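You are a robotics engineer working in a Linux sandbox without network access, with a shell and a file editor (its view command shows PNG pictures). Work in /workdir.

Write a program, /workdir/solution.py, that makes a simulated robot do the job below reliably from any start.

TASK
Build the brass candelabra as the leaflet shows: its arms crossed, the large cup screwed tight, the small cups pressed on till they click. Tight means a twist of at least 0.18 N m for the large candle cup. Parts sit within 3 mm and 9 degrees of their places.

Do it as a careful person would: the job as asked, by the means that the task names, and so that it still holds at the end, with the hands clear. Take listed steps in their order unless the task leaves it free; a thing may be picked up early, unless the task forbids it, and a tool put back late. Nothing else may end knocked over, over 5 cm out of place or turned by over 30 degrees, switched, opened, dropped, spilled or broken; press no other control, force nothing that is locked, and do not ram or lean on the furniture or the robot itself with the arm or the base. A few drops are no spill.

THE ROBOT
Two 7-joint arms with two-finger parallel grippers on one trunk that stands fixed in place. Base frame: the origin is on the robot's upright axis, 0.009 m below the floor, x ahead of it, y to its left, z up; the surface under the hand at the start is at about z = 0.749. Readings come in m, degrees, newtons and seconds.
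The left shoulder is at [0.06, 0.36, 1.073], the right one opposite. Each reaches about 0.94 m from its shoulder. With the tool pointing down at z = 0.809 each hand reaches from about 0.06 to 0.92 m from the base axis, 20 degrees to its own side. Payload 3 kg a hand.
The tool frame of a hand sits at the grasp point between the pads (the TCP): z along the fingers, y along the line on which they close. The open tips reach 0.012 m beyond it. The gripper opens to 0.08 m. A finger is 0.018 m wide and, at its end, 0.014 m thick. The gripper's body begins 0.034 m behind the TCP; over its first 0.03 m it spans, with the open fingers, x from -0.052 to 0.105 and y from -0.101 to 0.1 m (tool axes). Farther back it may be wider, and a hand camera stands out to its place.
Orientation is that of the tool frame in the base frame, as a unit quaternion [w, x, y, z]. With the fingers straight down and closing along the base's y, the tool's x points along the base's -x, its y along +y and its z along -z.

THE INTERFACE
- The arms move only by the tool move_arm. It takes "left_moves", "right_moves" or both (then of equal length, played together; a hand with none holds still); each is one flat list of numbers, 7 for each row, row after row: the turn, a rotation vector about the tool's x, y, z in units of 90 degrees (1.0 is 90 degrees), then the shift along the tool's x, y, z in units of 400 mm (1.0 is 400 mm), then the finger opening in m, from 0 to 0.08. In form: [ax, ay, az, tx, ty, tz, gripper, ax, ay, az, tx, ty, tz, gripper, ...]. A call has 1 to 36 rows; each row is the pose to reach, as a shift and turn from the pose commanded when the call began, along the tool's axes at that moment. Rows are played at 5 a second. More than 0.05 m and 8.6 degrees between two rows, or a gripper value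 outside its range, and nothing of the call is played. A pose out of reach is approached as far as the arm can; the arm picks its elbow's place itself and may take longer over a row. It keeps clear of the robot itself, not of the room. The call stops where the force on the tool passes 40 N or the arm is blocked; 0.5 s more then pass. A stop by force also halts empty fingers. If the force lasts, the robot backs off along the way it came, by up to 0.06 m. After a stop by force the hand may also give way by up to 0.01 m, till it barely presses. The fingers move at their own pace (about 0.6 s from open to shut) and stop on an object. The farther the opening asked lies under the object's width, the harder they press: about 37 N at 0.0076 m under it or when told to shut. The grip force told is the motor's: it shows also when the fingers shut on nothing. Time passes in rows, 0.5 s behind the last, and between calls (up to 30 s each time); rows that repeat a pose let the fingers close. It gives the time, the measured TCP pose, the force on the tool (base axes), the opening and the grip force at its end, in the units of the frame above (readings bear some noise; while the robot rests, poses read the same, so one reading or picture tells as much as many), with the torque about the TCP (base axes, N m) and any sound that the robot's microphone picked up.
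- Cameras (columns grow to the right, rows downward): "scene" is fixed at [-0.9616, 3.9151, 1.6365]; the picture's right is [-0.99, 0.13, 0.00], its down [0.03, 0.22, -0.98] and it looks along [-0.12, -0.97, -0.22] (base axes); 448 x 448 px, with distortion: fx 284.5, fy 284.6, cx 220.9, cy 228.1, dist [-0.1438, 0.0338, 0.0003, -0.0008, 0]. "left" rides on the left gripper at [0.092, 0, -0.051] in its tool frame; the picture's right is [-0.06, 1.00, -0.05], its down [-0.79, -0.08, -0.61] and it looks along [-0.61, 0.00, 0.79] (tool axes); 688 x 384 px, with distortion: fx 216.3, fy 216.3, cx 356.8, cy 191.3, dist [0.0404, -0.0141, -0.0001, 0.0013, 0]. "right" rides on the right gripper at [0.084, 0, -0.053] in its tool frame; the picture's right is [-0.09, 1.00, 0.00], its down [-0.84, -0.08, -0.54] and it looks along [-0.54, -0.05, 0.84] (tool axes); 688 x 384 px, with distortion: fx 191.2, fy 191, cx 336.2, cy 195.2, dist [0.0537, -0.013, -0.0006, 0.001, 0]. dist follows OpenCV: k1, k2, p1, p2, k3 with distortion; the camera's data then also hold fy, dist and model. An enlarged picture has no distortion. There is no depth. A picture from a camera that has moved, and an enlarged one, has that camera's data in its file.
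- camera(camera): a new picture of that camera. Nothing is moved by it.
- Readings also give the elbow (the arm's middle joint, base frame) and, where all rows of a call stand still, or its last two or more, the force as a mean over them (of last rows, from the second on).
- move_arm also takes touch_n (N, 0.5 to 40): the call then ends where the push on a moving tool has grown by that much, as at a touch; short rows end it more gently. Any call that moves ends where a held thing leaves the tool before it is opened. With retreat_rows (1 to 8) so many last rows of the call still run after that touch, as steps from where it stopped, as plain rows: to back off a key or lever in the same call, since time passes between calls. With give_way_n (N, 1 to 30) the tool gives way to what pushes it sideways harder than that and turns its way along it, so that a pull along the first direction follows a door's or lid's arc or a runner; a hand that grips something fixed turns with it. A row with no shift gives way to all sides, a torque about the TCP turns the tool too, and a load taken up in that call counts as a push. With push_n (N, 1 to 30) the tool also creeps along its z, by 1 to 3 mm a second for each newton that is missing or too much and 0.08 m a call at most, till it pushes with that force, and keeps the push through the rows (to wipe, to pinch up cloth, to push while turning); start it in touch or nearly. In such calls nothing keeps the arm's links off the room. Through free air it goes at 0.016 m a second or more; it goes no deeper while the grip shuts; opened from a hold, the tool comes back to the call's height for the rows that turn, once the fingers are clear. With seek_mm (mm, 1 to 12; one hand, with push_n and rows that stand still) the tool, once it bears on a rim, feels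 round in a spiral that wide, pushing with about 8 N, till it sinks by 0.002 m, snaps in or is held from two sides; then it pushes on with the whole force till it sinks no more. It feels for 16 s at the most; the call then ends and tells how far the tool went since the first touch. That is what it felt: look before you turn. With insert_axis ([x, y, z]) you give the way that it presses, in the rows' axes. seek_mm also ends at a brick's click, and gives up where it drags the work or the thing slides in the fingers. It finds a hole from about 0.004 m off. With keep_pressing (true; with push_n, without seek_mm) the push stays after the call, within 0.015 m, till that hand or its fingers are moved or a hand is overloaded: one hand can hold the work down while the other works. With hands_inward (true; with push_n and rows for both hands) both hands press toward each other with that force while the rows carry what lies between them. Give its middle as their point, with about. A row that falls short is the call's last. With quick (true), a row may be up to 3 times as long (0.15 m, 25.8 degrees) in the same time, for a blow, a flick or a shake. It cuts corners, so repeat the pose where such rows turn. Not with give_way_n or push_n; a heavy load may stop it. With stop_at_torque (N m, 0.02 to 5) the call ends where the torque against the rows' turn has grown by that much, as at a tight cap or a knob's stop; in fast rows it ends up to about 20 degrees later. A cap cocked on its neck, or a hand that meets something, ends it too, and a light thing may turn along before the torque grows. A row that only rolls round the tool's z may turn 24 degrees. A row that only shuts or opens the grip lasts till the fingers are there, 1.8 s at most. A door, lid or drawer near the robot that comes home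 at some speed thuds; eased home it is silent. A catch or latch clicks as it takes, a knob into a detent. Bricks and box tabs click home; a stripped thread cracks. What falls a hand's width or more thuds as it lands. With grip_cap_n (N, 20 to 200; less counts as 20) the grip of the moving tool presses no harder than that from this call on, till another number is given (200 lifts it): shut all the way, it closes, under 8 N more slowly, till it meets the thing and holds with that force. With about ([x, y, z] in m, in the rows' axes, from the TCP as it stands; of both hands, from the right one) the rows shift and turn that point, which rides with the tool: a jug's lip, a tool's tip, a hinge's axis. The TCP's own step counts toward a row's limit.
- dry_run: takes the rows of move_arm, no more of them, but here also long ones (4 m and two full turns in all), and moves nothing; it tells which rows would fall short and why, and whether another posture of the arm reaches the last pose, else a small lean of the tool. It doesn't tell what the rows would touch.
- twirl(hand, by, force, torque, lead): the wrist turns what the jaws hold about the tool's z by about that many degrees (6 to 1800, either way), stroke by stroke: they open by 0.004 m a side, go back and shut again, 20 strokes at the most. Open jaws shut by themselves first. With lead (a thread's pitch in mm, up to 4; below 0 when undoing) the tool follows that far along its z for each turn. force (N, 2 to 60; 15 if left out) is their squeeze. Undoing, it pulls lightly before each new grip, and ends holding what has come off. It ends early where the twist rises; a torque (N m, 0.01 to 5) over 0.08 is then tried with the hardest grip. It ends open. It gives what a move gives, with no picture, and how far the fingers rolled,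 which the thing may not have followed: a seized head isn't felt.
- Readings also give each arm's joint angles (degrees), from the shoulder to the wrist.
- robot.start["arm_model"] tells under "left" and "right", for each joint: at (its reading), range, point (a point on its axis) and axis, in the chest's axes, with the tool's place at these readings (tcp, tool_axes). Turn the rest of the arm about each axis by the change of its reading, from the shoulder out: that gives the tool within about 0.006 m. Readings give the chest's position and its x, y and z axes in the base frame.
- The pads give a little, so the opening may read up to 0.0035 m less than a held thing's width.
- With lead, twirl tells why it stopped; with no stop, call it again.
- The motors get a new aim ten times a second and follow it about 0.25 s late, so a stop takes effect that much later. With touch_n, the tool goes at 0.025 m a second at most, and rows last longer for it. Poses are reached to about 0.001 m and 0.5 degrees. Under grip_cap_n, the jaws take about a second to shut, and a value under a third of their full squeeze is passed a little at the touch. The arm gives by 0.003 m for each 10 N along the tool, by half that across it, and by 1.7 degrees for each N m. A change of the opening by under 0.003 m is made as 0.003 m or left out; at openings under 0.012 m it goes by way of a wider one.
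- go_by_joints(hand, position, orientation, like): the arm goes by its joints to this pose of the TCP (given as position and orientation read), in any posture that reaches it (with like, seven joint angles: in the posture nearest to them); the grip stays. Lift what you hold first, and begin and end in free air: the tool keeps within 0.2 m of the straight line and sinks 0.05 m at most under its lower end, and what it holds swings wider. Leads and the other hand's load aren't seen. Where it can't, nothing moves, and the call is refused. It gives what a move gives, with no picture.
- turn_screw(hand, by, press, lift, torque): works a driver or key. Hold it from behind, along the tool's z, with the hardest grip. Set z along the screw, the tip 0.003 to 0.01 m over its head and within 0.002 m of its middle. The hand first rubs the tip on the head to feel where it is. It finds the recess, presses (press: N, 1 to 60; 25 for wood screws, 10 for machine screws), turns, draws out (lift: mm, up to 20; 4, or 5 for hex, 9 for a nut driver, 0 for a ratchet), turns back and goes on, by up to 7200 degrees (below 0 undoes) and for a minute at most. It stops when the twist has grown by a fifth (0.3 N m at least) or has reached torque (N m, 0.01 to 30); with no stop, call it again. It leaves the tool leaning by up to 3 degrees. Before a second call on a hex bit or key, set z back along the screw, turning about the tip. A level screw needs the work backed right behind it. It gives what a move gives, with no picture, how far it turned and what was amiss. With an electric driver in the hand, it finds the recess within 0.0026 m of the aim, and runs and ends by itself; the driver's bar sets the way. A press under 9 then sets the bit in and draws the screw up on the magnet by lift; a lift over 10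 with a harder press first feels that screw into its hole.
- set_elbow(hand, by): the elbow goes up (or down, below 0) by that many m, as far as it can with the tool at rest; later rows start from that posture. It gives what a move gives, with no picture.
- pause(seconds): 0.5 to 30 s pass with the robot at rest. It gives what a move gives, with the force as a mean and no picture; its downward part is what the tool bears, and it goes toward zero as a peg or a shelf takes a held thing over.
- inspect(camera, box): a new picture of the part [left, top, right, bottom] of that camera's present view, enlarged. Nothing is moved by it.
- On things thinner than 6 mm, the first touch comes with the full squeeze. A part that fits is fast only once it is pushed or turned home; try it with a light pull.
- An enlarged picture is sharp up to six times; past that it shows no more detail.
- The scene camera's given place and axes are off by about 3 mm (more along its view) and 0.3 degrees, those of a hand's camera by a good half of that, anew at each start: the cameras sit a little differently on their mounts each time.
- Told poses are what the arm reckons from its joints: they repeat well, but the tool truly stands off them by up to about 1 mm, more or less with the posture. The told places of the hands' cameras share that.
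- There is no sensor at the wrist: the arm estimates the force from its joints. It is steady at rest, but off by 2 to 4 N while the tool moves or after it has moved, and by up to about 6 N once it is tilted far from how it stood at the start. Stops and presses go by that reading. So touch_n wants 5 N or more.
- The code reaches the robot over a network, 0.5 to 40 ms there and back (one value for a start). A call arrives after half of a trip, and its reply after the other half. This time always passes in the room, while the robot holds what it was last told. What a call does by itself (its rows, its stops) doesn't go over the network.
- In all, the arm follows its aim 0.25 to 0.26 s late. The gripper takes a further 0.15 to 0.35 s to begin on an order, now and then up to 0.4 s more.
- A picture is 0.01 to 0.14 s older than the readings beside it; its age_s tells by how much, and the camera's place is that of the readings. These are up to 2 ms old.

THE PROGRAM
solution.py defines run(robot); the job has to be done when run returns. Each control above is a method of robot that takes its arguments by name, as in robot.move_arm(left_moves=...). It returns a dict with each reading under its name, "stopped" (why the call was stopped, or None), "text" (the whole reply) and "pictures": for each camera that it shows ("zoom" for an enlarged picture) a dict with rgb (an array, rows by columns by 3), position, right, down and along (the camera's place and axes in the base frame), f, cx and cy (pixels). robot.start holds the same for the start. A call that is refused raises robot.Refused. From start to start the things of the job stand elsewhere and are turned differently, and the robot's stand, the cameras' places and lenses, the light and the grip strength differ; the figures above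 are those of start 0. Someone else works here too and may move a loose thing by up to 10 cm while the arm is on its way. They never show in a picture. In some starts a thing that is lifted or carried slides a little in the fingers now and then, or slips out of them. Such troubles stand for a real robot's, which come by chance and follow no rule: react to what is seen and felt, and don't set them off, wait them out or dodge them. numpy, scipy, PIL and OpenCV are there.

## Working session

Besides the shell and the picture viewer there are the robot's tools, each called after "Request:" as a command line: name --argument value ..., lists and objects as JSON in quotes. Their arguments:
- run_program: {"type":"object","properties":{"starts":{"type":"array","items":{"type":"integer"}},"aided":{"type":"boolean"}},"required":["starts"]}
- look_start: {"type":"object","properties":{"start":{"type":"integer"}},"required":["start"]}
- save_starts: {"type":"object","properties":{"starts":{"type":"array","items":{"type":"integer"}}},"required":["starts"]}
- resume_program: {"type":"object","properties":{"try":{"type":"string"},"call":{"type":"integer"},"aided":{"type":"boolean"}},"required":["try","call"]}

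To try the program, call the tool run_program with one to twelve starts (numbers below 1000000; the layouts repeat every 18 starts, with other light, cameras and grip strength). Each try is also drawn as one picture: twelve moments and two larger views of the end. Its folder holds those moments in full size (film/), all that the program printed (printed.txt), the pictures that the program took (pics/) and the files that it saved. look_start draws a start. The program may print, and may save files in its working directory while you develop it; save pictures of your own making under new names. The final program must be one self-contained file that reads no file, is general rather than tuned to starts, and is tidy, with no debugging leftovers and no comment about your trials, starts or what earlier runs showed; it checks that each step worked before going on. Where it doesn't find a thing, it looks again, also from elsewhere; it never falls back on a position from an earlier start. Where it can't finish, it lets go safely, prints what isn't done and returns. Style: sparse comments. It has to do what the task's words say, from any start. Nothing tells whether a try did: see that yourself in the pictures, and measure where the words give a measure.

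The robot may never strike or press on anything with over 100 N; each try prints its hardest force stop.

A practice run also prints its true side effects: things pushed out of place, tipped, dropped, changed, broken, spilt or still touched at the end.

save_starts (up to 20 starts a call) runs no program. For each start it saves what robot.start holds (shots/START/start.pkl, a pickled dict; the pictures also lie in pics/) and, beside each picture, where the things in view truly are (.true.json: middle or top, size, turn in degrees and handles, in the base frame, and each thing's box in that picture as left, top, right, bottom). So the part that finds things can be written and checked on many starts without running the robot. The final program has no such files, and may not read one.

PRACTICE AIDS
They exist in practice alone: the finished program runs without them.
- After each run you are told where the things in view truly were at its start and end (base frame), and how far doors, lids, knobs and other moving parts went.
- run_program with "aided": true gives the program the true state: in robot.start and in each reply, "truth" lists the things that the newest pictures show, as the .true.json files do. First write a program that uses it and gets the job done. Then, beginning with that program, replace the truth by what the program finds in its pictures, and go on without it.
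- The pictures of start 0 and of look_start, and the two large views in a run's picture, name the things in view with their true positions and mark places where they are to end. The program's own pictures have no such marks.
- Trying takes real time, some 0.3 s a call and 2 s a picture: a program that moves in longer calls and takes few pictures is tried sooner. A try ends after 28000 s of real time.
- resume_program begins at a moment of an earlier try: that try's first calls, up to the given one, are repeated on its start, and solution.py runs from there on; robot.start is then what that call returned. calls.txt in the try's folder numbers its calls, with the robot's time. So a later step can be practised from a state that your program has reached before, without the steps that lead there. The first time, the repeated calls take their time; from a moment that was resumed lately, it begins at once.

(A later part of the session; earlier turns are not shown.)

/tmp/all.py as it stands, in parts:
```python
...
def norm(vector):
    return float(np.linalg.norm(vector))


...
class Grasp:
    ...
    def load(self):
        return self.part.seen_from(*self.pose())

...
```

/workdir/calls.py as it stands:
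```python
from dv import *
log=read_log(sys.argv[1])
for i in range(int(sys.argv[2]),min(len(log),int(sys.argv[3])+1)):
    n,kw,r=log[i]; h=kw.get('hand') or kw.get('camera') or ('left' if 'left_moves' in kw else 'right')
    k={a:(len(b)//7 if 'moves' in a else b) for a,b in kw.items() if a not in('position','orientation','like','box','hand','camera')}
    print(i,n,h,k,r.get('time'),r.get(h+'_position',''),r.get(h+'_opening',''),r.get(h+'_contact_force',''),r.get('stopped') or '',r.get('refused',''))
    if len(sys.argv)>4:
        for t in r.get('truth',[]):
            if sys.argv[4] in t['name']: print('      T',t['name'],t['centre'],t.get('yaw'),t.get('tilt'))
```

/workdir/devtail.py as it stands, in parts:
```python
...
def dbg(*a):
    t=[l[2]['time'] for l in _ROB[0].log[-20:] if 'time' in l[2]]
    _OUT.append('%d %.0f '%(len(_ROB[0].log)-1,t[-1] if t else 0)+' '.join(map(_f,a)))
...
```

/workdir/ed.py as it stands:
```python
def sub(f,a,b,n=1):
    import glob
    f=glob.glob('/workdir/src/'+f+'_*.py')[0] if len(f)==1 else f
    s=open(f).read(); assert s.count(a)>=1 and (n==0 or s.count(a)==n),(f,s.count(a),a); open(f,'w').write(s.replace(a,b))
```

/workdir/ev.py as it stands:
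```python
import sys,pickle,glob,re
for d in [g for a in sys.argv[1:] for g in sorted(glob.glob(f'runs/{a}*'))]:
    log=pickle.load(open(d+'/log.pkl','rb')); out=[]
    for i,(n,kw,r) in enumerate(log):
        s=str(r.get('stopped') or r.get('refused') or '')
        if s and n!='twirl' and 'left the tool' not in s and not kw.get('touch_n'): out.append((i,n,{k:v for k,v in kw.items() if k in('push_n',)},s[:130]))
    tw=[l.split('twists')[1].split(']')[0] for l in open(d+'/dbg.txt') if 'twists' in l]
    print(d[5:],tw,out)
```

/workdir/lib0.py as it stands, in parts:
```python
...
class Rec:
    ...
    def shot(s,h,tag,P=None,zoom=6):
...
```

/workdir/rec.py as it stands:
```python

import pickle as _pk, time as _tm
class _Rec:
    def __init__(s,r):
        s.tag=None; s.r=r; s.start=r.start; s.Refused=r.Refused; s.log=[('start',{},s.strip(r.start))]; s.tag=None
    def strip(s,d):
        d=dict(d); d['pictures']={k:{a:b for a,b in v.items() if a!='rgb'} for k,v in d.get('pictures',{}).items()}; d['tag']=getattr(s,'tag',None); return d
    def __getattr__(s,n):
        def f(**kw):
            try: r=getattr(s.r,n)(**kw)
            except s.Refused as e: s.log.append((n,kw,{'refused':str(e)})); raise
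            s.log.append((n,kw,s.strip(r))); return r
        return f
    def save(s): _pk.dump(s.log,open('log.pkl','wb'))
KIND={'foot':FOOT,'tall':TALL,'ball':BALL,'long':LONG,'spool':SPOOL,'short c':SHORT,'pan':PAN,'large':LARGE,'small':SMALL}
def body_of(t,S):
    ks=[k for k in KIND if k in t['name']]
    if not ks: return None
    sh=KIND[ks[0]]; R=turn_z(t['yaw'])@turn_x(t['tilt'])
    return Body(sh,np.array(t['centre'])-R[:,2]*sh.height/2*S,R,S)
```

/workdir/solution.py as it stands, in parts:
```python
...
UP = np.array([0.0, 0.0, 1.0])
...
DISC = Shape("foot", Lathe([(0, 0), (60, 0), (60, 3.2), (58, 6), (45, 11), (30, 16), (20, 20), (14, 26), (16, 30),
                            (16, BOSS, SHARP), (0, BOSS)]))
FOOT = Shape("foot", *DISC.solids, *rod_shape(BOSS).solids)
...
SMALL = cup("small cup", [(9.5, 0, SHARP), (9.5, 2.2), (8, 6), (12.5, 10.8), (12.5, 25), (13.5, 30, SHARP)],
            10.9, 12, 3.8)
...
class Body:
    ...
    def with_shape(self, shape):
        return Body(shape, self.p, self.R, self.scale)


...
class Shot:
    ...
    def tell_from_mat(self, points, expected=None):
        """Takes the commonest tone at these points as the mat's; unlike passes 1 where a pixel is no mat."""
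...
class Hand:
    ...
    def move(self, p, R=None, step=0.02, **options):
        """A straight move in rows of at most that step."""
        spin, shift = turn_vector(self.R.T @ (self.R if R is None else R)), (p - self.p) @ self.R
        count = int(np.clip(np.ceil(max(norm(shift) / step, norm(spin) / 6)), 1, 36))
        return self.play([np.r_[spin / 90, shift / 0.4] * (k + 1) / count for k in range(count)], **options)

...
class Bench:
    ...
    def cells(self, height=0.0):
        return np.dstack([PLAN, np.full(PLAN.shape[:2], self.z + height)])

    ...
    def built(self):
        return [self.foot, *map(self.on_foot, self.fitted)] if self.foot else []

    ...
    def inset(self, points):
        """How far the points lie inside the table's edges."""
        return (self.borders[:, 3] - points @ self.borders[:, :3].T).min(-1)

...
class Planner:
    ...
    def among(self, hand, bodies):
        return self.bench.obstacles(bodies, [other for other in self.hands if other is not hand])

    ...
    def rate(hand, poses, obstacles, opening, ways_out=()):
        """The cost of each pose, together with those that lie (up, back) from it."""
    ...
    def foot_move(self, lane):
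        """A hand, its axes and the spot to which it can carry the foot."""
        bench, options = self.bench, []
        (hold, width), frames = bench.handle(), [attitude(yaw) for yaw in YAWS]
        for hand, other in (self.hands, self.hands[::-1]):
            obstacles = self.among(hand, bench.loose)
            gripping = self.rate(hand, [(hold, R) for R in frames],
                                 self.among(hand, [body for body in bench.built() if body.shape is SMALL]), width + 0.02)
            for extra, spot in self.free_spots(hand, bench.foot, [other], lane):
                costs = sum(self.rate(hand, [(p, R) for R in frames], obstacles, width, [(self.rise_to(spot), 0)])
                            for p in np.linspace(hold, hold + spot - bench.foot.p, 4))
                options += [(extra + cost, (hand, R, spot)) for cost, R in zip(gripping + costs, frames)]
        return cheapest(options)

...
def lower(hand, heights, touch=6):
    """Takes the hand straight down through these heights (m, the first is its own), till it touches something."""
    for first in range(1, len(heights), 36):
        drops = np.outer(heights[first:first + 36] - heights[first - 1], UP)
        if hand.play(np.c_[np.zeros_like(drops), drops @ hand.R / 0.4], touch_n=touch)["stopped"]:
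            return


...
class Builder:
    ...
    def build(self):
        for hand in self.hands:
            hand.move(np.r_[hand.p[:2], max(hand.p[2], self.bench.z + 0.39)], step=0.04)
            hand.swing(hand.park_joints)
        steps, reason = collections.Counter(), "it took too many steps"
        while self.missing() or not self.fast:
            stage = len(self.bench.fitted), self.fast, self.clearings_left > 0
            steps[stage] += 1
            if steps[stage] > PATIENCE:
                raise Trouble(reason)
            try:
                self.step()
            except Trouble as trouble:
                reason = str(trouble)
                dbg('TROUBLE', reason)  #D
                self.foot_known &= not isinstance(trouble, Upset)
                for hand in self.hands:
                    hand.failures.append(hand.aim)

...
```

Request:
run_program --starts '[198,199,200,201,202,203,204,205,206]' --aided true

```text
start 198: the program ran to its end; ended at 1168 s after 670 calls; force stops 0; side effects: none; picture: runs/029_start198/film.png
truly, at the start (base frame, m): tall stem piece middle [0.795, 0.15, 0.781], turned -1.0 degrees; copper-banded stem ball middle [0.494, -0.164, 0.762], turned 162.0 degrees; long candelabra arm middle [0.736, -0.415, 0.768], turned 101.0 degrees; short stem spool middle [0.548, -0.29, 0.764], turned -101.0 degrees; short candelabra arm middle [0.746, 0.342, 0.768], turned -109.0 degrees; drip pan middle [0.55, 0.057, 0.757], turned -128.0 degrees; large candle cup middle [0.63, -0.119, 0.765], turned -10.0 degrees; small candle cup middle [0.484, 0.09, 0.762], turned -128.0 degrees; small candle cup middle [0.715, -0.226, 0.762], turned 44.0 degrees; small candle cup middle [0.505,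 -0.025, 0.762], turned -104.0 degrees; small candle cup middle [0.807, 0.093, 0.762], turned 118.0 degrees; candelabra foot middle [0.66, -0.011, 0.857], turned -87.0 degrees; candelabra leaflet middle [0.953, -0.398, 0.878], turned -108.0 degrees
truly, at the end (base frame, m): tall stem piece middle [0.659, -0.011, 0.814], turned -132.0 degrees; copper-banded stem ball middle [0.66, -0.011, 0.858], turned -159.0 degrees; long candelabra arm middle [0.66, -0.011, 0.889], turned 95.0 degrees; short stem spool middle [0.66, -0.01, 0.904], turned -76.0 degrees; short candelabra arm middle [0.66, -0.011, 0.937], turned 3.0 degrees; small candle cup middle [0.729, -0.008, 0.964], turned -131.0 degrees; small candle cup middle [0.668, -0.11, 0.916], turned 111.0 degrees
['491 small cup is not as it seemed']

start 199: the program ran to its end; ended at 1086 s after 623 calls; force stops 0; side effects: none; picture: runs/029_start199/film.png
truly, at the start (base frame, m): tall stem piece middle [0.372, 0.004, 0.779], turned -30.0 degrees; copper-banded stem ball middle [0.485, 0.152, 0.76], turned 23.0 degrees; long candelabra arm middle [0.465, 0.269, 0.766], turned 14.0 degrees; short candelabra arm middle [0.486, -0.402, 0.766], turned 176.0 degrees; drip pan middle [0.356, 0.099, 0.755], turned -42.0 degrees; large candle cup middle [0.618, 0.12, 0.763], turned 151.0 degrees; small candle cup middle [0.421, -0.194, 0.761], turned -176.0 degrees; small candle cup middle [0.429, -0.276, 0.761], turned -89.0 degrees; small candle cup middle [0.502, -0.213, 0.761], turned 138.0 degrees; small candle cup middle [0.427, -0.09, 0.761], turned 57.0 degrees; candelabra leaflet middle [0.769, -0.273, 0.876], turned -95.0 degrees; candelabra foot middle [0.565, 0.014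, 0.854], turned -125.0 degrees
truly, at the end (base frame, m): tall stem piece middle [0.565, 0.014, 0.811], turned -61.0 degrees; copper-banded stem ball middle [0.565, 0.014, 0.855], turned -16.0 degrees; long candelabra arm middle [0.566, 0.014, 0.885], turned 54.0 degrees; short candelabra arm middle [0.566, 0.014, 0.932], turned -35.0 degrees; small candle cup middle [0.509, -0.066, 0.911], turned -111.0 degrees
['475 small cup is not as it seemed']

start 200: the program ran to its end; ended at 1019 s after 614 calls; force stops 1, the hardest at 40 N; side effects: none; picture: runs/029_start200/film.png
truly, at the start (base frame, m): tall stem piece middle [0.597, 0.115, 0.769], turned -110.0 degrees; copper-banded stem ball middle [0.498, 0.038, 0.751], turned 111.0 degrees; long candelabra arm middle [0.577, 0.322, 0.757], turned -81.0 degrees; short stem spool middle [0.73, 0.273, 0.753], turned -110.0 degrees; short candelabra arm middle [0.662, -0.099, 0.756], turned -89.0 degrees; drip pan middle [0.819, 0.178, 0.746], turned -90.0 degrees; large candle cup middle [0.553, -0.239, 0.753], turned 121.0 degrees; small candle cup middle [0.643, -0.225, 0.751], turned -117.0 degrees; small candle cup middle [0.466, 0.145, 0.751], turned 40.0 degrees; small candle cup middle [0.719, 0.17, 0.751], turned -49.0 degrees; small candle cup middle [0.466, -0.075, 0.751], turned 26.0 degrees; candelabra leaflet middle [0.871, -0.235, 0.863], turned -108.0 degrees; candelabra foot middle [0.694, 0.068, 0.84], turned -106.0 degrees
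truly, at the end (base frame, m): tall stem piece middle [0.695, 0.067, 0.8], turned -110.0 degrees; copper-banded stem ball middle [0.695, 0.068, 0.841], turned 72.0 degrees; long candelabra arm middle [0.695, 0.067, 0.87], turned -108.0 degrees; short stem spool middle [0.695, 0.067, 0.884], turned -135.0 degrees; short candelabra arm middle [0.695, 0.067, 0.915], turned 165.0 degrees; small candle cup middle [0.667, -0.021, 0.896], turned 15.0 degrees
['519 small cup slipped']

start 201: the program ran to its end; ended at 763 s after 502 calls; force stops 0; side effects: none; picture: runs/029_start201/film.png
truly, at the start (base frame, m): tall stem piece middle [0.577, 0.439, 0.779], turned -152.0 degrees; copper-banded stem ball middle [0.601, -0.056, 0.761], turned 121.0 degrees; long candelabra arm middle [0.656, 0.362, 0.767], turned -165.0 degrees; short stem spool middle [0.594, 0.071, 0.763], turned 130.0 degrees; short candelabra arm middle [0.648, -0.193, 0.767], turned 92.0 degrees; drip pan middle [0.807, 0.275, 0.756], turned -96.0 degrees; large candle cup middle [0.525, 0.109, 0.764], turned -82.0 degrees; small candle cup middle [0.647, 0.525, 0.764], turned -107.0 degrees; small candle cup middle [0.71, 0.304, 0.764], turned -64.0 degrees; small candle cup middle [0.57, -0.108, 0.764], turned 76.0 degrees; small candle cup middle [0.724, -0.142, 0.764], turned 143.0 degrees; candelabra foot middle [0.714, 0.157, 0.853], turned -68.0 degrees; candelabra leaflet middle [0.972, -0.1, 0.879], turned -99.0 degrees
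truly, at the end (base frame, m): tall stem piece middle [0.714, 0.157, 0.811], turned 103.0 degrees; copper-banded stem ball middle [0.713, 0.157, 0.854], turned -124.0 degrees; long candelabra arm middle [0.714, 0.157, 0.884], turned -158.0 degrees; short stem spool middle [0.715, 0.157, 0.898], turned 110.0 degrees; small candle cup middle [0.803, 0.192, 0.91], turned -158.0 degrees; small candle cup middle [0.625, 0.121, 0.91], turned 108.0 degrees
['131 stem ball is not as it seemed']

start 202: the program ran to its end; ended at 978 s after 591 calls; force stops 0; side effects: none; picture: runs/029_start202/film.png
truly, at the start (base frame, m): tall stem piece middle [0.573, -0.064, 0.764], turned -75.0 degrees; copper-banded stem ball middle [0.509, -0.038, 0.746], turned -162.0 degrees; long candelabra arm middle [0.593, -0.315, 0.751], turned 106.0 degrees; short stem spool middle [0.551, 0.072, 0.748], turned 116.0 degrees; short candelabra arm middle [0.593, 0.264, 0.751], turned 125.0 degrees; drip pan middle [0.474, 0.326, 0.74], turned -18.0 degrees; large candle cup middle [0.577, -0.164, 0.748], turned -23.0 degrees; small candle cup middle [0.65, -0.075, 0.746], turned 109.0 degrees; small candle cup middle [0.501, -0.304, 0.746], turned 121.0 degrees; small candle cup middle [0.43, -0.035, 0.746], turned -56.0 degrees; small candle cup middle [0.644, -0.149, 0.746], turned -8.0 degrees; candelabra foot middle [0.648, 0.054, 0.838], turned -63.0 degrees
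truly, at the end (base frame, m): tall stem piece middle [0.649, 0.055, 0.796], turned 62.0 degrees; copper-banded stem ball middle [0.648, 0.054, 0.839], turned -169.0 degrees; long candelabra arm middle [0.649, 0.054, 0.868], turned 117.0 degrees; short stem spool middle [0.648, 0.054, 0.883], turned 133.0 degrees; short candelabra arm middle [0.648, 0.054, 0.915], turned 28.0 degrees; small candle cup middle [0.692, -0.032, 0.894], turned -77.0 degrees; small candle cup middle [0.606, 0.14, 0.894], turned -41.0 degrees
['421 small cup is not as it seemed']

start 203: the program ran to its end; ended at 1110 s after 676 calls; force stops 0; side effects: none; picture: runs/029_start203/film.png
truly, at the start (base frame, m): tall stem piece middle [0.482, -0.005, 0.773], turned -48.0 degrees; copper-banded stem ball middle [0.616, -0.402, 0.756], turned 91.0 degrees; long candelabra arm middle [0.508, 0.33, 0.762], turned 119.0 degrees; short stem spool middle [0.555, -0.073, 0.758], turned 51.0 degrees; short candelabra arm middle [0.483, -0.176, 0.762], turned 1.0 degrees; drip pan middle [0.829, 0.101, 0.752], turned -170.0 degrees; large candle cup middle [0.678, -0.174, 0.759], turned -107.0 degrees; small candle cup middle [0.76, 0.133, 0.757], turned -157.0 degrees; small candle cup middle [0.666, 0.184, 0.757], turned -14.0 degrees; small candle cup middle [0.507, 0.173, 0.757], turned 45.0 degrees; small candle cup middle [0.655, -0.039, 0.757], turned 19.0 degrees; candelabra foot middle [0.668, 0.081, 0.84], turned -139.0 degrees; candelabra leaflet middle [0.936, -0.268, 0.881], turned -102.0 degrees
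truly, at the end (base frame, m): tall stem piece middle [0.667, 0.08, 0.802], turned -70.0 degrees; copper-banded stem ball middle [0.667, 0.081, 0.841], turned -159.0 degrees; long candelabra arm middle [0.667, 0.081, 0.869], turned 132.0 degrees; short stem spool middle [0.668, 0.08, 0.882], turned 25.0 degrees; small candle cup middle [0.609, 0.147, 0.892], turned -101.0 degrees; small candle cup middle [0.726, 0.015, 0.892], turned -62.0 degrees
['284 stem spool slipped']

start 204: the program ran to its end; ended at 753 s after 516 calls; force stops 0; side effects: none; picture: runs/029_start204/film.png
truly, at the start (base frame, m): tall stem piece middle [0.878, 0.005, 0.76], turned 42.0 degrees; copper-banded stem ball middle [0.659, -0.165, 0.742], turned 45.0 degrees; long candelabra arm middle [0.678, -0.28, 0.748], turned -113.0 degrees; short stem spool middle [0.478, -0.273, 0.744], turned 128.0 degrees; short candelabra arm middle [0.774, 0.367, 0.748], turned 27.0 degrees; drip pan middle [0.852, 0.14, 0.738], turned 173.0 degrees; large candle cup middle [0.718, 0.209, 0.745], turned -84.0 degrees; small candle cup middle [0.556, 0.168, 0.745], turned 105.0 degrees; small candle cup middle [0.592, 0.216, 0.745], turned -84.0 degrees; small candle cup middle [0.489, -0.119, 0.745], turned -95.0 degrees; small candle cup middle [0.536, -0.135, 0.745], turned -147.0 degrees; candelabra leaflet middle [0.866, -0.267, 0.86], turned -83.0 degrees; candelabra foot middle [0.635, 0.067, 0.83], turned -99.0 degrees
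truly, at the end (base frame, m): tall stem piece middle [0.636, 0.067, 0.79], turned -131.0 degrees; copper-banded stem ball middle [0.635, 0.066, 0.831], turned -162.0 degrees; long candelabra arm middle [0.635, 0.067, 0.859], turned -99.0 degrees; short stem spool middle [0.635, 0.067, 0.873], turned 155.0 degrees; short candelabra arm middle [0.635, 0.067, 0.903], turned -9.0 degrees; drip pan middle [0.636, 0.067, 0.91], turned -149.0 degrees; small candle cup middle [0.621, -0.023, 0.883], turned 13.0 degrees; small candle cup middle [0.698, 0.057, 0.927], turned -110.0 degrees
[]

start 205: the program ran to its end; ended at 890 s after 580 calls; force stops 0; side effects: none; picture: runs/029_start205/film.png
truly, at the start (base frame, m): tall stem piece middle [0.39, 0.434, 0.772], turned 51.0 degrees; copper-banded stem ball middle [0.37, 0.105, 0.755], turned -147.0 degrees; long candelabra arm middle [0.524, 0.508, 0.76], turned 86.0 degrees; short stem spool middle [0.396, -0.022, 0.757], turned -111.0 degrees; short candelabra arm middle [0.477, -0.123, 0.76], turned 34.0 degrees; drip pan middle [0.401, 0.276, 0.75], turned 165.0 degrees; large candle cup middle [0.338, 0.268, 0.757], turned -161.0 degrees; small candle cup middle [0.55, 0.346, 0.758], turned 64.0 degrees; small candle cup middle [0.348, 0.358, 0.758], turned 105.0 degrees; small candle cup middle [0.628, 0.023, 0.758], turned 34.0 degrees; small candle cup middle [0.644, 0.294, 0.758], turned -146.0 degrees; candelabra foot middle [0.554, 0.228, 0.841], turned -95.0 degrees; candelabra leaflet middle [0.803, 0.013, 0.873], turned -88.0 degrees
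truly, at the end (base frame, m): tall stem piece middle [0.554, 0.228, 0.802], turned 16.0 degrees; copper-banded stem ball middle [0.554, 0.228, 0.842], turned -128.0 degrees; long candelabra arm middle [0.554, 0.228, 0.87], turned 86.0 degrees; small candle cup middle [0.56, 0.317, 0.894], turned 92.0 degrees
['423 small cup is not as it seemed', '527 DRAG small cup left 3.466 [0.6448 0.']

start 206: the program ran to its end; ended at 751 s after 493 calls; force stops 0; side effects: none; picture: runs/029_start206/film.png
truly, at the start (base frame, m): tall stem piece middle [0.42, 0.224, 0.762], turned 60.0 degrees; copper-banded stem ball middle [0.457, -0.234, 0.744], turned 80.0 degrees; long candelabra arm middle [0.596, -0.296, 0.75], turned 41.0 degrees; short stem spool middle [0.467, -0.132, 0.746], turned 109.0 degrees; short candelabra arm middle [0.606, 0.397, 0.75], turned -121.0 degrees; drip pan middle [0.671, 0.057, 0.739], turned -103.0 degrees; large candle cup middle [0.715, 0.209, 0.747], turned -68.0 degrees; small candle cup middle [0.522, 0.208, 0.747], turned 9.0 degrees; small candle cup middle [0.452, 0.103, 0.747], turned -82.0 degrees; small candle cup middle [0.396, -0.089, 0.747], turned 99.0 degrees; candelabra leaflet middle [0.821, -0.239, 0.857], turned -105.0 degrees; candelabra foot middle [0.522, 0.002, 0.832], turned -143.0 degrees
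truly, at the end (base frame, m): tall stem piece middle [0.522, 0.002, 0.792], turned -7.0 degrees; copper-banded stem ball middle [0.522, 0.002, 0.833], turned -171.0 degrees; long candelabra arm middle [0.522, 0.002, 0.861], turned 127.0 degrees; short stem spool middle [0.522, 0.002, 0.875], turned 130.0 degrees; small candle cup middle [0.577, -0.071, 0.886], turned 95.0 degrees
['114 tall stem piece is not as it seemed']
```

```bash
cd /workdir && cat > judge.py <<'E'
"""judge.py NNN: end state of aided runs by the logged truth"""
import pickle,glob,sys,numpy as np
for d in sorted(glob.glob(f'runs/{sys.argv[1]}_*')):
    log=pickle.load(open(d+'/log.pkl','rb')); T={}; cups={}
    for n,kw,r in log:
        for t in r.get('truth',[]):
            if 'small' in t['name']:
                if t['centre'][2]>0.86 and T.get('foot'):
                    pass
            else: T[[k for k in('foot','tall','ball','long','spool','short c','pan','large','') if k in t['name']][0]]=t
    f=np.array(T['foot']['centre']); S=T['foot']['size'][2]/206; z0=f[2]-103*S
    H={'tall':62,'ball':104,'long':134,'spool':148,'short c':180,'pan':187,'large':214}
    err={k:np.array(T[k]['centre'])-[f[0],f[1],z0+h*S] for k,h in H.items()}
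    C=[]
    for k,reach,h in(('long',95,159),('short c',66,205)):
        for e in(1,-1):
            a=np.radians(T[k]['yaw']); want=np.array([f[0]+e*reach*S*np.cos(a),f[1]+e*reach*S*np.sin(a),z0+h*S])
            c=[np.array(t['centre'])-want for n,kw,r in log for t in r.get('truth',[]) if 'small' in t['name'] and np.linalg.norm(np.array(t['centre'])-want)<0.02]
            C.append(np.linalg.norm(c[-1]) if c else 1)
    snaps=sum('snap' in str(r.get('heard')) for _,_,r in log); thuds=sum('thud' in str(r.get('heard')) for _,_,r in log)
    tw=[l.split()[3] for l in open(d+'/dbg.txt') if ' twist ' in l and 'twirl' not in l]
    print(d[5:],'stack %.1f cups %.1f'%(max(np.linalg.norm(e) for e in err.values())*1e3,max(C)*1e3),'arms vs rod',[round((T[k]['yaw']-T['foot']['yaw']+45)%90-45) for k in('long','short c')],'cross',round((T['long']['yaw']-T['short c']['yaw'])%180),'snaps',snaps,'thuds',thuds,'twist',[round(float(x),2) for x in tw[-3:]],'STOPPED' if 'Stopped' in open(d+'/printed.txt').read() else '')
E
python judge.py 029; python ev.py 029 | grep -v "\[\] \[\]" | cut -c1-250
```

```text
029_start198 stack 1.0 cups 0.8 arms vs rod [2, 0] cross 92 snaps 4 thuds 0 twist [0.39, 0.36, 0.33] 
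029_start199 stack 1.3 cups 1.8 arms vs rod [-1, 0] cross 89 snaps 4 thuds 0 twist [0.25, 0.32, 0.67] 
029_start200 stack 1.1 cups 1.5 arms vs rod [-1, 2] cross 87 snaps 4 thuds 0 twist [0.03, 0.4, 0.57] 
029_start201 stack 1.2 cups 1.2 arms vs rod [0, 0] cross 90 snaps 4 thuds 0 twist [0.38, 0.32, 0.51] 
029_start202 stack 1.3 cups 1.4 arms vs rod [0, 1] cross 89 snaps 4 thuds 0 twist [0.29, 0.36, 0.51] 
029_start203 stack 1.4 cups 1.4 arms vs rod [1, 1] cross 90 snaps 4 thuds 0 twist [0.3, 0.36, 0.46] 
029_start204 stack 1.2 cups 1.2 arms vs rod [0, 0] cross 90 snaps 4 thuds 0 twist [0.14, 0.36, 0.46] 
029_start205 stack 1.3 cups 0.8 arms vs rod [2, 0] cross 92 snaps 4 thuds 0 twist [0.4, 0.29, 0.37] 
029_start206 stack 1.0 cups 1.4 arms vs rod [0, -1] cross 91 snaps 4 thuds 0 twist [0.39, 0.4] 
029_start200 [] [(370, 'move_arm', {'push_n': 10}, 'stopped in row 3 (right hand): the force on the tool passed its limit at 40 N (the readings are from after the stop); the commande')]
```

```bash
cd /workdir && python calls.py runs/029_start200 362 375 | cut -c1-170; grep "twist\|twirl" runs/029_start200/dbg.txt | cut -c1-120
```

```text
362 move_arm right {'right_moves': 1} 490.2 [0.694, 0.0689, 0.9649] 0.0495 [0.7, -0.3, 0.3]  
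363 move_arm right {'right_moves': 1} 491.0 [0.6935, 0.0678, 0.9656] 0.0495 [1.8, 1.1, -0.3]  
364 twirl right {'by': 900, 'torque': 0.15, 'lead': 1.25} 557.7 [0.6941, 0.0691, 0.9623] 0.0449 [1.2, 0.8, -0.1]  
365 move_arm right {'right_moves': 1} 558.9 [0.6942, 0.0691, 0.9623] 0.05 [0.5, 0.5, -0.1]  
366 twirl right {'by': 900, 'torque': 0.15, 'lead': 1.25} 598.4 [0.6938, 0.0688, 0.9609] 0.0451 [1.7, 0.4, 0.2] the twist at the wrist rose to the torque asked for 
367 move_arm right {'right_moves': 13} 601.5 [0.6948, 0.0685, 0.961] 0.05 [-0.3, -1.2, -0.6]  
368 move_arm right {'right_moves': 2} 603.3 [0.6942, 0.0693, 0.9612] 0.0284 [0.8, -0.4, -0.7]  
369 move_arm right {'right_moves': 3} 604.4 [0.6942, 0.0693, 0.9612] 0.0284 [0.0, -1.2, 2.8]  
370 move_arm right {'right_moves': 3, 'push_n': 10} 605.7 [0.6945, 0.0678, 0.9608] 0.0287 [3.7, 0.9, -0.6] stopped in row 3 (right hand): the force on the tool passed its
371 move_arm right {'right_moves': 3, 'push_n': 10} 606.9 [0.6945, 0.0679, 0.9608] 0.0287 [2.3, -1.3, 11.2]  
372 move_arm right {'right_moves': 3, 'push_n': 10} 608.0 [0.6945, 0.0679, 0.9607] 0.0287 [3.0, -1.3, 9.5]  
373 move_arm right {'right_moves': 2} 609.7 [0.6945, 0.0679, 0.9607] 0.0406 [0.8, -0.4, -0.3]  
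374 move_arm right {'right_moves': 5} 611.3 [0.694, 0.0691, 1.0068] 0.0406 [1.6, -0.4, -0.6]  
375 go_by_joints right {} 614.4 [0.6939, 0.0692, 1.0213] 0.0406 [0.7, -0.8, 0.6]  
364 558 twirl [0.57 0.56 1.85] 900 None
366 598 twirl [0.27 0.26 0.45] 437 the twist at the wrist rose to the torque asked for
370 606   twist 0.03 [0.6945 0.0678 0.9608] 31.3
371 607   twist 0.4 [0.6945 0.0679 0.9608] 31
372 608   twist 0.57 [0.6945 0.0679 0.9607] 30.5
```

```bash
cd /workdir && python - <<'E'
from ed import sub
sub('g','''    hand.move(hand.p - 0.002 * UP, step=0.001)
    excess''','''    lower(hand, np.linspace(0, -0.004, 9), 7)
    excess''')
E
cat > build.sh <<'E'
#!/bin/bash
cd /workdir
python - "$1" <<'P'
import glob,sys
s='\n\n\n'.join(open(f).read().strip('\n') for f in sorted(glob.glob('src/[a-y]_*.py')))+'\n'
if sys.argv[1]=='final': s=''.join(l for l in s.splitlines(True) if not l.rstrip().endswith('#D'))
else: s+=open('rec.py').read()+open('devtail.py').read()
open('solution.py','w').write(s)
P
python -c "import solution" && wc -l solution.py
E
./build.sh final; awk 'length>120{print FNR": "$0}' solution.py; python -m pyflakes solution.py 2>&1 | head; python -m pycodestyle --max-line-length=120 solution.py 2>&1 | head -5
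cat > lint.py <<'E'
import ast,collections,re
src=open('solution.py').read(); t=ast.parse(src)
loads=collections.Counter([n.id for n in ast.walk(t) if isinstance(n,ast.Name) and isinstance(n.ctx,ast.Load)]+[n.attr for n in ast.walk(t) if isinstance(n,ast.Attribute) and isinstance(n.ctx,ast.Load)])
for n in ast.walk(t):
    if isinstance(n,(ast.FunctionDef,ast.ClassDef)) and not loads[n.name] and not n.name.startswith('__'): print('unused def',n.name)
    if isinstance(n,ast.Attribute) and isinstance(n.ctx,ast.Store) and not loads[n.attr]: print('unused attr',n.attr,n.lineno)
    if isinstance(n,ast.FunctionDef):
        L={m.id for m in ast.walk(n) if isinstance(m,ast.Name) and isinstance(m.ctx,ast.Load)}
        S={m.id for m in ast.walk(n) if isinstance(m,ast.Name) and isinstance(m.ctx,ast.Store)}|{a.arg for a in n.args.args}
        u=S-L-{'_','self'}
        if u: print('unused local',n.name,u)
for n in t.body:
    if isinstance(n,ast.Assign):
        for m in ast.walk(n):
            if isinstance(m,ast.Name) and isinstance(m.ctx,ast.Store) and not loads[m.id]: print('unused global',m.id)
import builtins,solution
allst={m.id for m in ast.walk(t) if isinstance(m,ast.Name) and isinstance(m.ctx,ast.Store)}|{a.arg for a in ast.walk(t) if isinstance(a,ast.arg)}|{n.name for n in ast.walk(t) if isinstance(n,(ast.FunctionDef,ast.ExceptHandler))}
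print('undefined',{n.id for n in ast.walk(t) if isinstance(n,ast.Name)}-allst-set(dir(builtins))-set(dir(solution)))
E
python lint.py
```

```text
2042 solution.py
1315:         built = [body for body in built or self.bench.built() if body.shape is not FOOT and norm(body.p - seat.p) > 1e-6]
1440:                                  self.among(hand, [body for body in bench.built() if body.shape is SMALL]), width + 0.02)
1531:         self.mat_tones.setdefault(hand, shot.tell_from_mat(cells[self.bench.inset(cells) > 0], self.mat_tones.get(hand)))
python3.13: No module named pyflakes
python3.13: No module named pycodestyle
unused def run
unused local edges {'step'}
unused local edges {'eye'}
undefined set()
```

```bash
cd /workdir && python - <<'E'
import pickle,glob,numpy as np
for d in sorted(glob.glob('runs/029_*')):
    log=pickle.load(open(d+'/log.pkl','rb')); last=max(i for i,l in enumerate(log) if l[0]=='twirl'); h=log[last][1]['hand']; out=[]
    def y(r,k): 
        v=[t['yaw'] for t in r.get('truth',[]) if k in t['name']]; return v[0] if v else None
    for n,kw,r in log[last:last+12]:
        if n not in('twirl','move_arm'): break
        out.append('%s%.2f(%s/%s)'%('P' if 'push_n' in kw else '',r[h+'_wrist_torque'][2],y(r,'large'),y(r,'foot')))
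    e=[(y(r,'large'),y(r,'foot')) for _,_,r in log if y(r,'large') is not None and y(r,'foot') is not None][-1]
    print(d[-3:],' '.join(out).replace('.0/','/').replace('.0)',')'),'END',e)
E
```

```text
198 -0.08(-115/-87) -0.07(-115/-87) -0.14(-115/-87) -0.14(-115/-87) P0.22(-122/-87) P0.39(-130/-87) P0.36(-136/-87) P0.33(-136/-87) 0.06(-136/-87) -0.07(-136/-87) END (-136.0, -87.0)
199 0.13(-128/-125) -0.01(-128/-125) -0.02(-128/-125) -0.04(-128/-125) P0.25(-135/-125) P0.32(-141/-125) P0.67(-148/-125) 0.18(-148/-125) 0.12(-148/-125) END (-148.0, -125.0)
200 0.11(-16/-106) 0.10(-16/-106) 0.11(-16/-106) 0.13(-16/-106) P0.03(-13/-107) P0.40(-21/-107) P0.57(-28/-107) 0.14(-28/-107) 0.03(-28/-107) END (-28.0, -107.0)
201 -0.07(-116/-68) -0.16(-116/-68) -0.14(-116/-68) -0.14(-116/-68) P0.20(-123/-68) P0.31(-131/-68) P0.38(-139/-68) P0.32(-147/-68) P0.51(-154/-68) -0.23(-154/-68) -0.17(-154/-68) END (-154.0, -68.0)
202 0.03(-74/-63) 0.10(-74/-63) 0.11(-74/-63) 0.10(-74/-63) P0.29(-82/-63) P0.36(-90/-63) P0.51(-97/-63) 0.05(-97/-63) -0.10(-97/-63) END (-97.0, -63.0)
203 0.04(86/-139) 0.00(86/-139) 0.06(86/-139) 0.07(86/-139) P0.02(78/-139) P0.30(70/-139) P0.36(62/-139) P0.46(55/-139) -0.07(55/-139) 0.05(55/-139) END (55.0, -139.0)
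204 -0.12(101/-99) -0.05(101/-99) -0.06(101/-99) -0.08(101/-99) P0.14(94/-99) P0.36(86/-99) P0.46(78/-99) 0.02(78/-99) 0.02(78/-99) END (78.0, -99.0)
205 0.01(95/-95) 0.12(95/-95) 0.10(95/-95) 0.09(95/-95) P0.25(88/-95) P0.40(80/-95) P0.29(72/-95) P0.37(67/-95) -0.06(67/-95) 0.00(67/-95) END (67.0, -95.0)
206 -0.20(111/-143) -0.02(111/-143) 0.04(111/-143) 0.03(111/-143) P0.39(105/-143) P0.40(98/-143) 0.04(98/-143) -0.18(98/-143) END (98.0, -143.0)
```

```bash
cd /workdir && python - <<'E'
from ed import sub
sub('e','''        built = [body for body in built or self.bench.built() if body.shape is not FOOT and norm(body.p - seat.p) > 1e-6]
        obstacles = self.obstacles(hand, built=built + [self.bench.foot.with_shape(DISC)])
''','''        others = [body for body in built or self.bench.built()
                  if body.shape is not FOOT and norm(body.p - seat.p) > 1e-6]
        obstacles = self.obstacles(hand, built=others + [self.bench.foot.with_shape(DISC)])
''')
sub('e','''        for hand, other in (self.hands, self.hands[::-1]):
            obstacles = self.among(hand, bench.loose)
            gripping = self.rate(hand, [(hold, R) for R in frames],
                                 self.among(hand, [body for body in bench.built() if body.shape is SMALL]), width + 0.02)
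''','''        cups = [body for body in bench.built() if body.shape is SMALL]
        for hand, other in (self.hands, self.hands[::-1]):
            obstacles = self.among(hand, bench.loose)
            gripping = self.rate(hand, [(hold, R) for R in frames], self.among(hand, cups), width + 0.02)
''')
sub('f','''        self.mat_tones.setdefault(hand, shot.tell_from_mat(cells[self.bench.inset(cells) > 0], self.mat_tones.get(hand)))
''','''        tone = shot.tell_from_mat(cells[self.bench.inset(cells) > 0], self.mat_tones.get(hand))
        self.mat_tones.setdefault(hand, tone)
''')
sub('g','''            except Trouble as trouble:
                reason = str(trouble)
''','''            except (Trouble, ValueError, IndexError, cv2.error) as trouble:
                reason = str(trouble)
                dbg('TROUBLE CRASH', __import__('traceback').format_exc()) if not isinstance(trouble, Trouble) else 0  #D
''')
E
./build.sh final; awk 'length>120{print FNR": "$0}' solution.py; python lint.py | tail -1; ./build.sh; cp -r src bak/src_030
```

```text
2044 solution.py
undefined set()
2119 solution.py
```

Request:
run_program --starts '[207,208,209,210,211,212,213,214,215]' --aided true

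```text
start 207: the program ran to its end; ended at 1046 s after 687 calls; force stops 0; side effects: none; picture: runs/030_start207/film.png
truly, at the start (base frame, m): tall stem piece middle [0.48, 0.023, 0.771], turned 114.0 degrees; copper-banded stem ball middle [0.432, -0.093, 0.753], turned -176.0 degrees; long candelabra arm middle [0.552, -0.069, 0.758], turned 93.0 degrees; short stem spool middle [0.633, -0.244, 0.755], turned 13.0 degrees; short candelabra arm middle [0.666, 0.435, 0.758], turned -159.0 degrees; drip pan middle [0.629, 0.296, 0.747], turned -100.0 degrees; large candle cup middle [0.525, 0.235, 0.755], turned 78.0 degrees; small candle cup middle [0.888, 0.15, 0.756], turned 175.0 degrees; small candle cup middle [0.654, 0.231, 0.756], turned -153.0 degrees; small candle cup middle [0.672, -0.184, 0.756], turned 119.0 degrees; small candle cup middle [0.43, -0.176, 0.756], turned 100.0 degrees; candelabra leaflet middle [0.852, -0.141, 0.877], turned -95.0 degrees; candelabra foot middle [0.656, 0.088, 0.846], turned -92.0 degrees
truly, at the end (base frame, m): tall stem piece middle [0.656, 0.089, 0.804], turned -101.0 degrees; copper-banded stem ball middle [0.656, 0.088, 0.847], turned 82.0 degrees; long candelabra arm middle [0.657, 0.089, 0.877], turned 88.0 degrees; short stem spool middle [0.656, 0.088, 0.891], turned 43.0 degrees; short candelabra arm middle [0.656, 0.089, 0.924], turned -179.0 degrees; small candle cup middle [0.66, 0.186, 0.903], turned 24.0 degrees; small candle cup middle [0.654, -0.008, 0.903], turned 161.0 degrees
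['145 tall stem piece slipped', '206 tall stem piece slipped', '216 DRAG tall stem piece right 1.772 [0.']

start 208: the program ran to its end; ended at 1043 s after 603 calls; force stops 0; side effects: none; picture: runs/030_start208/film.png
truly, at the start (base frame, m): tall stem piece middle [0.706, 0.478, 0.778], turned 57.0 degrees; copper-banded stem ball middle [0.41, 0.319, 0.759], turned -131.0 degrees; long candelabra arm middle [0.503, -0.127, 0.765], turned -99.0 degrees; short stem spool middle [0.411, -0.177, 0.761], turned 179.0 degrees; short candelabra arm middle [0.564, 0.485, 0.765], turned -46.0 degrees; drip pan middle [0.682, 0.312, 0.754], turned 24.0 degrees; large candle cup middle [0.383, 0.0, 0.762], turned 33.0 degrees; small candle cup middle [0.422, 0.17, 0.759], turned 99.0 degrees; small candle cup middle [0.67, -0.247, 0.759], turned 10.0 degrees; small candle cup middle [0.369, -0.087, 0.759], turned -99.0 degrees; candelabra leaflet middle [0.834, -0.157, 0.88], turned -90.0 degrees; candelabra foot middle [0.577, 0.146, 0.855], turned -123.0 degrees
truly, at the end (base frame, m): tall stem piece middle [0.576, 0.145, 0.812], turned 88.0 degrees; copper-banded stem ball middle [0.577, 0.146, 0.856], turned -158.0 degrees; long candelabra arm middle [0.577, 0.146, 0.887], turned -120.0 degrees; small candle cup middle [0.526, 0.059, 0.914], turned -65.0 degrees; small candle cup middle [0.627, 0.232, 0.914], turned -57.0 degrees
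[]

start 209: the program ran to its end; ended at 806 s after 526 calls; force stops 0; side effects: none; picture: runs/030_start209/film.png
truly, at the start (base frame, m): tall stem piece middle [0.645, 0.101, 0.765], turned 57.0 degrees; copper-banded stem ball middle [0.431, -0.208, 0.747], turned 170.0 degrees; long candelabra arm middle [0.611, 0.257, 0.753], turned -69.0 degrees; short stem spool middle [0.489, 0.241, 0.749], turned 134.0 degrees; short candelabra arm middle [0.557, -0.26, 0.752], turned 93.0 degrees; drip pan middle [0.451, 0.086, 0.742], turned 48.0 degrees; large candle cup middle [0.4, -0.155, 0.749], turned 177.0 degrees; small candle cup middle [0.582, 0.078, 0.75], turned -41.0 degrees; small candle cup middle [0.749, -0.011, 0.75], turned 40.0 degrees; small candle cup middle [0.611, -0.374, 0.75], turned 4.0 degrees; small candle cup middle [0.625, -0.302, 0.75], turned -44.0 degrees; candelabra foot middle [0.644, -0.029, 0.839], turned -39.0 degrees; candelabra leaflet middle [0.882, -0.385, 0.866], turned -104.0 degrees
truly, at the end (base frame, m): tall stem piece middle [0.645, -0.03, 0.798], turned -93.0 degrees; copper-banded stem ball middle [0.644, -0.03, 0.84], turned -87.0 degrees; long candelabra arm middle [0.645, -0.03, 0.87], turned -129.0 degrees; short stem spool middle [0.644, -0.03, 0.885], turned 111.0 degrees; short candelabra arm middle [0.645, -0.03, 0.917], turned 139.0 degrees; large candle cup middle [0.644, -0.03, 0.952], turned -106.0 degrees; small candle cup middle [0.706, 0.045, 0.896], turned -97.0 degrees; small candle cup middle [0.584, -0.105, 0.896], turned 27.0 degrees; small candle cup middle [0.695, -0.074, 0.943], turned 1.0 degrees
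[]

start 210: the program ran to its end; ended at 925 s after 584 calls; force stops 0; side effects: none; picture: runs/030_start210/film.png
truly, at the start (base frame, m): tall stem piece middle [0.547, 0.229, 0.769], turned 69.0 degrees; copper-banded stem ball middle [0.342, 0.316, 0.751], turned -146.0 degrees; long candelabra arm middle [0.41, 0.484, 0.757], turned -177.0 degrees; short stem spool middle [0.44, -0.233, 0.753], turned 101.0 degrees; short candelabra arm middle [0.39, -0.058, 0.757], turned -145.0 degrees; drip pan middle [0.493, 0.308, 0.746], turned 61.0 degrees; large candle cup middle [0.338, 0.016, 0.753], turned -40.0 degrees; small candle cup middle [0.354, 0.371, 0.754], turned -107.0 degrees; small candle cup middle [0.634, 0.381, 0.754], turned 131.0 degrees; small candle cup middle [0.371, -0.137, 0.754], turned 42.0 degrees; small candle cup middle [0.55, -0.217, 0.754], turned -67.0 degrees; candelabra foot middle [0.472, 0.098, 0.843], turned -130.0 degrees; candelabra leaflet middle [0.745, -0.129, 0.871], turned -83.0 degrees
truly, at the end (base frame, m): tall stem piece middle [0.472, 0.099, 0.802], turned 45.0 degrees; copper-banded stem ball middle [0.471, 0.1, 0.844], turned -101.0 degrees; long candelabra arm middle [0.472, 0.099, 0.874], turned 49.0 degrees; short stem spool middle [0.471, 0.098, 0.889], turned 128.0 degrees; short candelabra arm middle [0.472, 0.099, 0.921], turned -40.0 degrees; large candle cup middle [0.472, 0.099, 0.956], turned 24.0 degrees; small candle cup middle [0.409, 0.026, 0.901], turned -140.0 degrees; small candle cup middle [0.535, 0.172, 0.901], turned -11.0 degrees
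['229 DRAG short arm left 2.163 [0.4092 -0', '318 large cup slipped', '359 large cup slipped']

start 211: the program ran to its end; ended at 1064 s after 680 calls; force stops 0; side effects: none; picture: runs/030_start211/film.png
truly, at the start (base frame, m): tall stem piece middle [0.769, -0.03, 0.781], turned 37.0 degrees; copper-banded stem ball middle [0.562, -0.282, 0.762], turned 89.0 degrees; long candelabra arm middle [0.507, -0.264, 0.768], turned -113.0 degrees; short stem spool middle [0.485, 0.273, 0.764], turned -65.0 degrees; short candelabra arm middle [0.714, 0.307, 0.768], turned -17.0 degrees; drip pan middle [0.76, 0.092, 0.757], turned -152.0 degrees; large candle cup middle [0.483, -0.036, 0.765], turned 77.0 degrees; small candle cup middle [0.489, 0.026, 0.765], turned 24.0 degrees; small candle cup middle [0.423, -0.156, 0.765], turned 129.0 degrees; small candle cup middle [0.685, 0.13, 0.765], turned 98.0 degrees; small candle cup middle [0.386, -0.295, 0.765], turned -93.0 degrees; candelabra foot middle [0.617, 0.021, 0.856], turned -61.0 degrees; candelabra leaflet middle [0.838, -0.333, 0.891], turned -100.0 degrees
truly, at the end (base frame, m): tall stem piece middle [0.617, 0.02, 0.814], turned -25.0 degrees; copper-banded stem ball middle [0.618, 0.021, 0.857], turned 3.0 degrees; long candelabra arm middle [0.617, 0.021, 0.887], turned -61.0 degrees; short stem spool middle [0.617, 0.02, 0.902], turned 174.0 degrees; small candle cup middle [0.664, -0.065, 0.913], turned 147.0 degrees; small candle cup middle [0.57, 0.107, 0.913], turned -140.0 degrees
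['149 stem ball slipped', '169 stem ball slipped', '176 DRAG stem ball right 5.767 [0.7733 -', '278 stem spool slipped', '405 drip pan slipped']

start 212: the program ran to its end; ended at 779 s after 501 calls; force stops 0; side effects: none; picture: runs/030_start212/film.png
truly, at the start (base frame, m): tall stem piece middle [0.483, 0.348, 0.763], turned 117.0 degrees; copper-banded stem ball middle [0.425, 0.214, 0.744], turned -27.0 degrees; long candelabra arm middle [0.567, 0.349, 0.75], turned -131.0 degrees; short stem spool middle [0.762, 0.35, 0.746], turned 151.0 degrees; short candelabra arm middle [0.456, -0.254, 0.75], turned -33.0 degrees; drip pan middle [0.846, 0.283, 0.739], turned 18.0 degrees; large candle cup middle [0.738, 0.23, 0.747], turned -90.0 degrees; small candle cup middle [0.414, -0.051, 0.748], turned -153.0 degrees; small candle cup middle [0.591, -0.28, 0.748], turned -143.0 degrees; small candle cup middle [0.518, -0.214, 0.748], turned 142.0 degrees; small candle cup middle [0.453, 0.005, 0.748], turned -122.0 degrees; candelabra leaflet middle [0.88, -0.127, 0.871], turned -108.0 degrees; candelabra foot middle [0.65, 0.075, 0.839], turned -88.0 degrees
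truly, at the end (base frame, m): tall stem piece middle [0.65, 0.076, 0.796], turned 32.0 degrees; copper-banded stem ball middle [0.65, 0.076, 0.84], turned -51.0 degrees; long candelabra arm middle [0.65, 0.075, 0.87], turned -88.0 degrees; short stem spool middle [0.651, 0.075, 0.885], turned 125.0 degrees; small candle cup middle [0.654, -0.023, 0.896], turned -119.0 degrees; small candle cup middle [0.646, 0.174, 0.896], turned -92.0 degrees
[]

start 213: the program ran to its end; ended at 755 s after 490 calls; force stops 0; side effects: none; picture: runs/030_start213/film.png
truly, at the start (base frame, m): tall stem piece middle [0.755, 0.198, 0.762], turned 79.0 degrees; copper-banded stem ball middle [0.623, 0.23, 0.745], turned -23.0 degrees; long candelabra arm middle [0.451, -0.122, 0.75], turned -7.0 degrees; short stem spool middle [0.568, -0.067, 0.747], turned -9.0 degrees; drip pan middle [0.738, 0.273, 0.74], turned 116.0 degrees; large candle cup middle [0.56, 0.187, 0.747], turned 162.0 degrees; small candle cup middle [0.603, -0.272, 0.748], turned 137.0 degrees; small candle cup middle [0.385, -0.235, 0.748], turned 59.0 degrees; small candle cup middle [0.517, -0.011, 0.748], turned -21.0 degrees; small candle cup middle [0.44, 0.288, 0.748], turned -42.0 degrees; candelabra leaflet middle [0.779, -0.157, 0.856], turned -95.0 degrees; candelabra foot middle [0.604, 0.086, 0.833], turned -58.0 degrees
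truly, at the end (base frame, m): tall stem piece middle [0.605, 0.086, 0.793], turned -71.0 degrees; copper-banded stem ball middle [0.604, 0.085, 0.834], turned -106.0 degrees; long candelabra arm middle [0.605, 0.086, 0.863], turned -59.0 degrees; short stem spool middle [0.604, 0.086, 0.877], turned -5.0 degrees; short candelabra arm middle [0.604, 0.087, 0.908], turned -147.0 degrees; drip pan middle [0.605, 0.086, 0.915], turned -25.0 degrees; large candle cup middle [0.604, 0.086, 0.941], turned -70.0 degrees; small candle cup middle [0.658, 0.121, 0.933], turned 169.0 degrees; small candle cup middle [0.557, 0.166, 0.888], turned 108.0 degrees; small candle cup middle [0.652, 0.007, 0.888], turned 48.0 degrees; small candle cup middle [0.55, 0.052, 0.933], turned -72.0 degrees
[]

start 214: the program ran to its end; ended at 903 s after 567 calls; force stops 0; side effects: none; picture: runs/030_start214/film.png
truly, at the start (base frame, m): tall stem piece middle [0.668, 0.143, 0.773], turned -124.0 degrees; copper-banded stem ball middle [0.5, -0.054, 0.756], turned 12.0 degrees; long candelabra arm middle [0.471, 0.315, 0.761], turned 134.0 degrees; short stem spool middle [0.448, 0.036, 0.758], turned -38.0 degrees; short candelabra arm middle [0.527, -0.193, 0.761], turned -75.0 degrees; drip pan middle [0.7, 0.277, 0.751], turned 56.0 degrees; small candle cup middle [0.581, 0.277, 0.759], turned -85.0 degrees; small candle cup middle [0.428, 0.163, 0.759], turned -126.0 degrees; small candle cup middle [0.439, -0.072, 0.759], turned -160.0 degrees; small candle cup middle [0.576, -0.035, 0.759], turned -71.0 degrees; candelabra leaflet middle [0.757, -0.183, 0.883], turned -92.0 degrees; candelabra foot middle [0.561, 0.096, 0.841], turned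 -127.0 degrees
truly, at the end (base frame, m): tall stem piece middle [0.561, 0.096, 0.803], turned 129.0 degrees; copper-banded stem ball middle [0.561, 0.096, 0.842], turned -38.0 degrees; long candelabra arm middle [0.56, 0.096, 0.87], turned 53.0 degrees; small candle cup middle [0.614, 0.167, 0.894], turned -148.0 degrees; small candle cup middle [0.506, 0.025, 0.894], turned 107.0 degrees
['100 small cup slipped', '108 DRAG small cup left 3.415 [0.5402 -0']

start 215: the program ran to its end; ended at 1356 s after 868 calls; force stops 0; side effects: none; picture: runs/030_start215/film.png
truly, at the start (base frame, m): tall stem piece middle [0.717, 0.213, 0.77], turned 158.0 degrees; copper-banded stem ball middle [0.43, -0.187, 0.752], turned -94.0 degrees; long candelabra arm middle [0.548, 0.399, 0.758], turned -91.0 degrees; short stem spool middle [0.309, -0.171, 0.754], turned -168.0 degrees; short candelabra arm middle [0.446, -0.057, 0.758], turned 104.0 degrees; drip pan middle [0.357, 0.146, 0.747], turned -134.0 degrees; large candle cup middle [0.391, 0.204, 0.755], turned -106.0 degrees; small candle cup middle [0.648, 0.123, 0.755], turned -79.0 degrees; small candle cup middle [0.326, 0.081, 0.755], turned 140.0 degrees; small candle cup middle [0.376, 0.019, 0.755], turned -147.0 degrees; small candle cup middle [0.48, -0.259, 0.755], turned 54.0 degrees; candelabra leaflet middle [0.771, -0.235, 0.88], turned -102.0 degrees; candelabra foot middle [0.552, 0.102, 0.841], turned -146.0 degrees
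truly, at the end (base frame, m): tall stem piece middle [0.552, 0.103, 0.801], turned 155.0 degrees; copper-banded stem ball middle [0.552, 0.103, 0.842], turned 28.0 degrees; long candelabra arm middle [0.552, 0.102, 0.871], turned -56.0 degrees; small candle cup middle [0.5, 0.18, 0.896], turned 30.0 degrees; small candle cup middle [0.603, 0.025, 0.896], turned 141.0 degrees
['119 tall stem piece slipped', '177 tall stem piece is not as it seemed', '218 tall stem piece slipped', '230 DRAG tall stem piece right 3.742 [0.', '512 large cup slipped', '622 small cup is not as it seemed', '681 small cup slipped', '761 small cup slipped', '802 small cup slipped']
```

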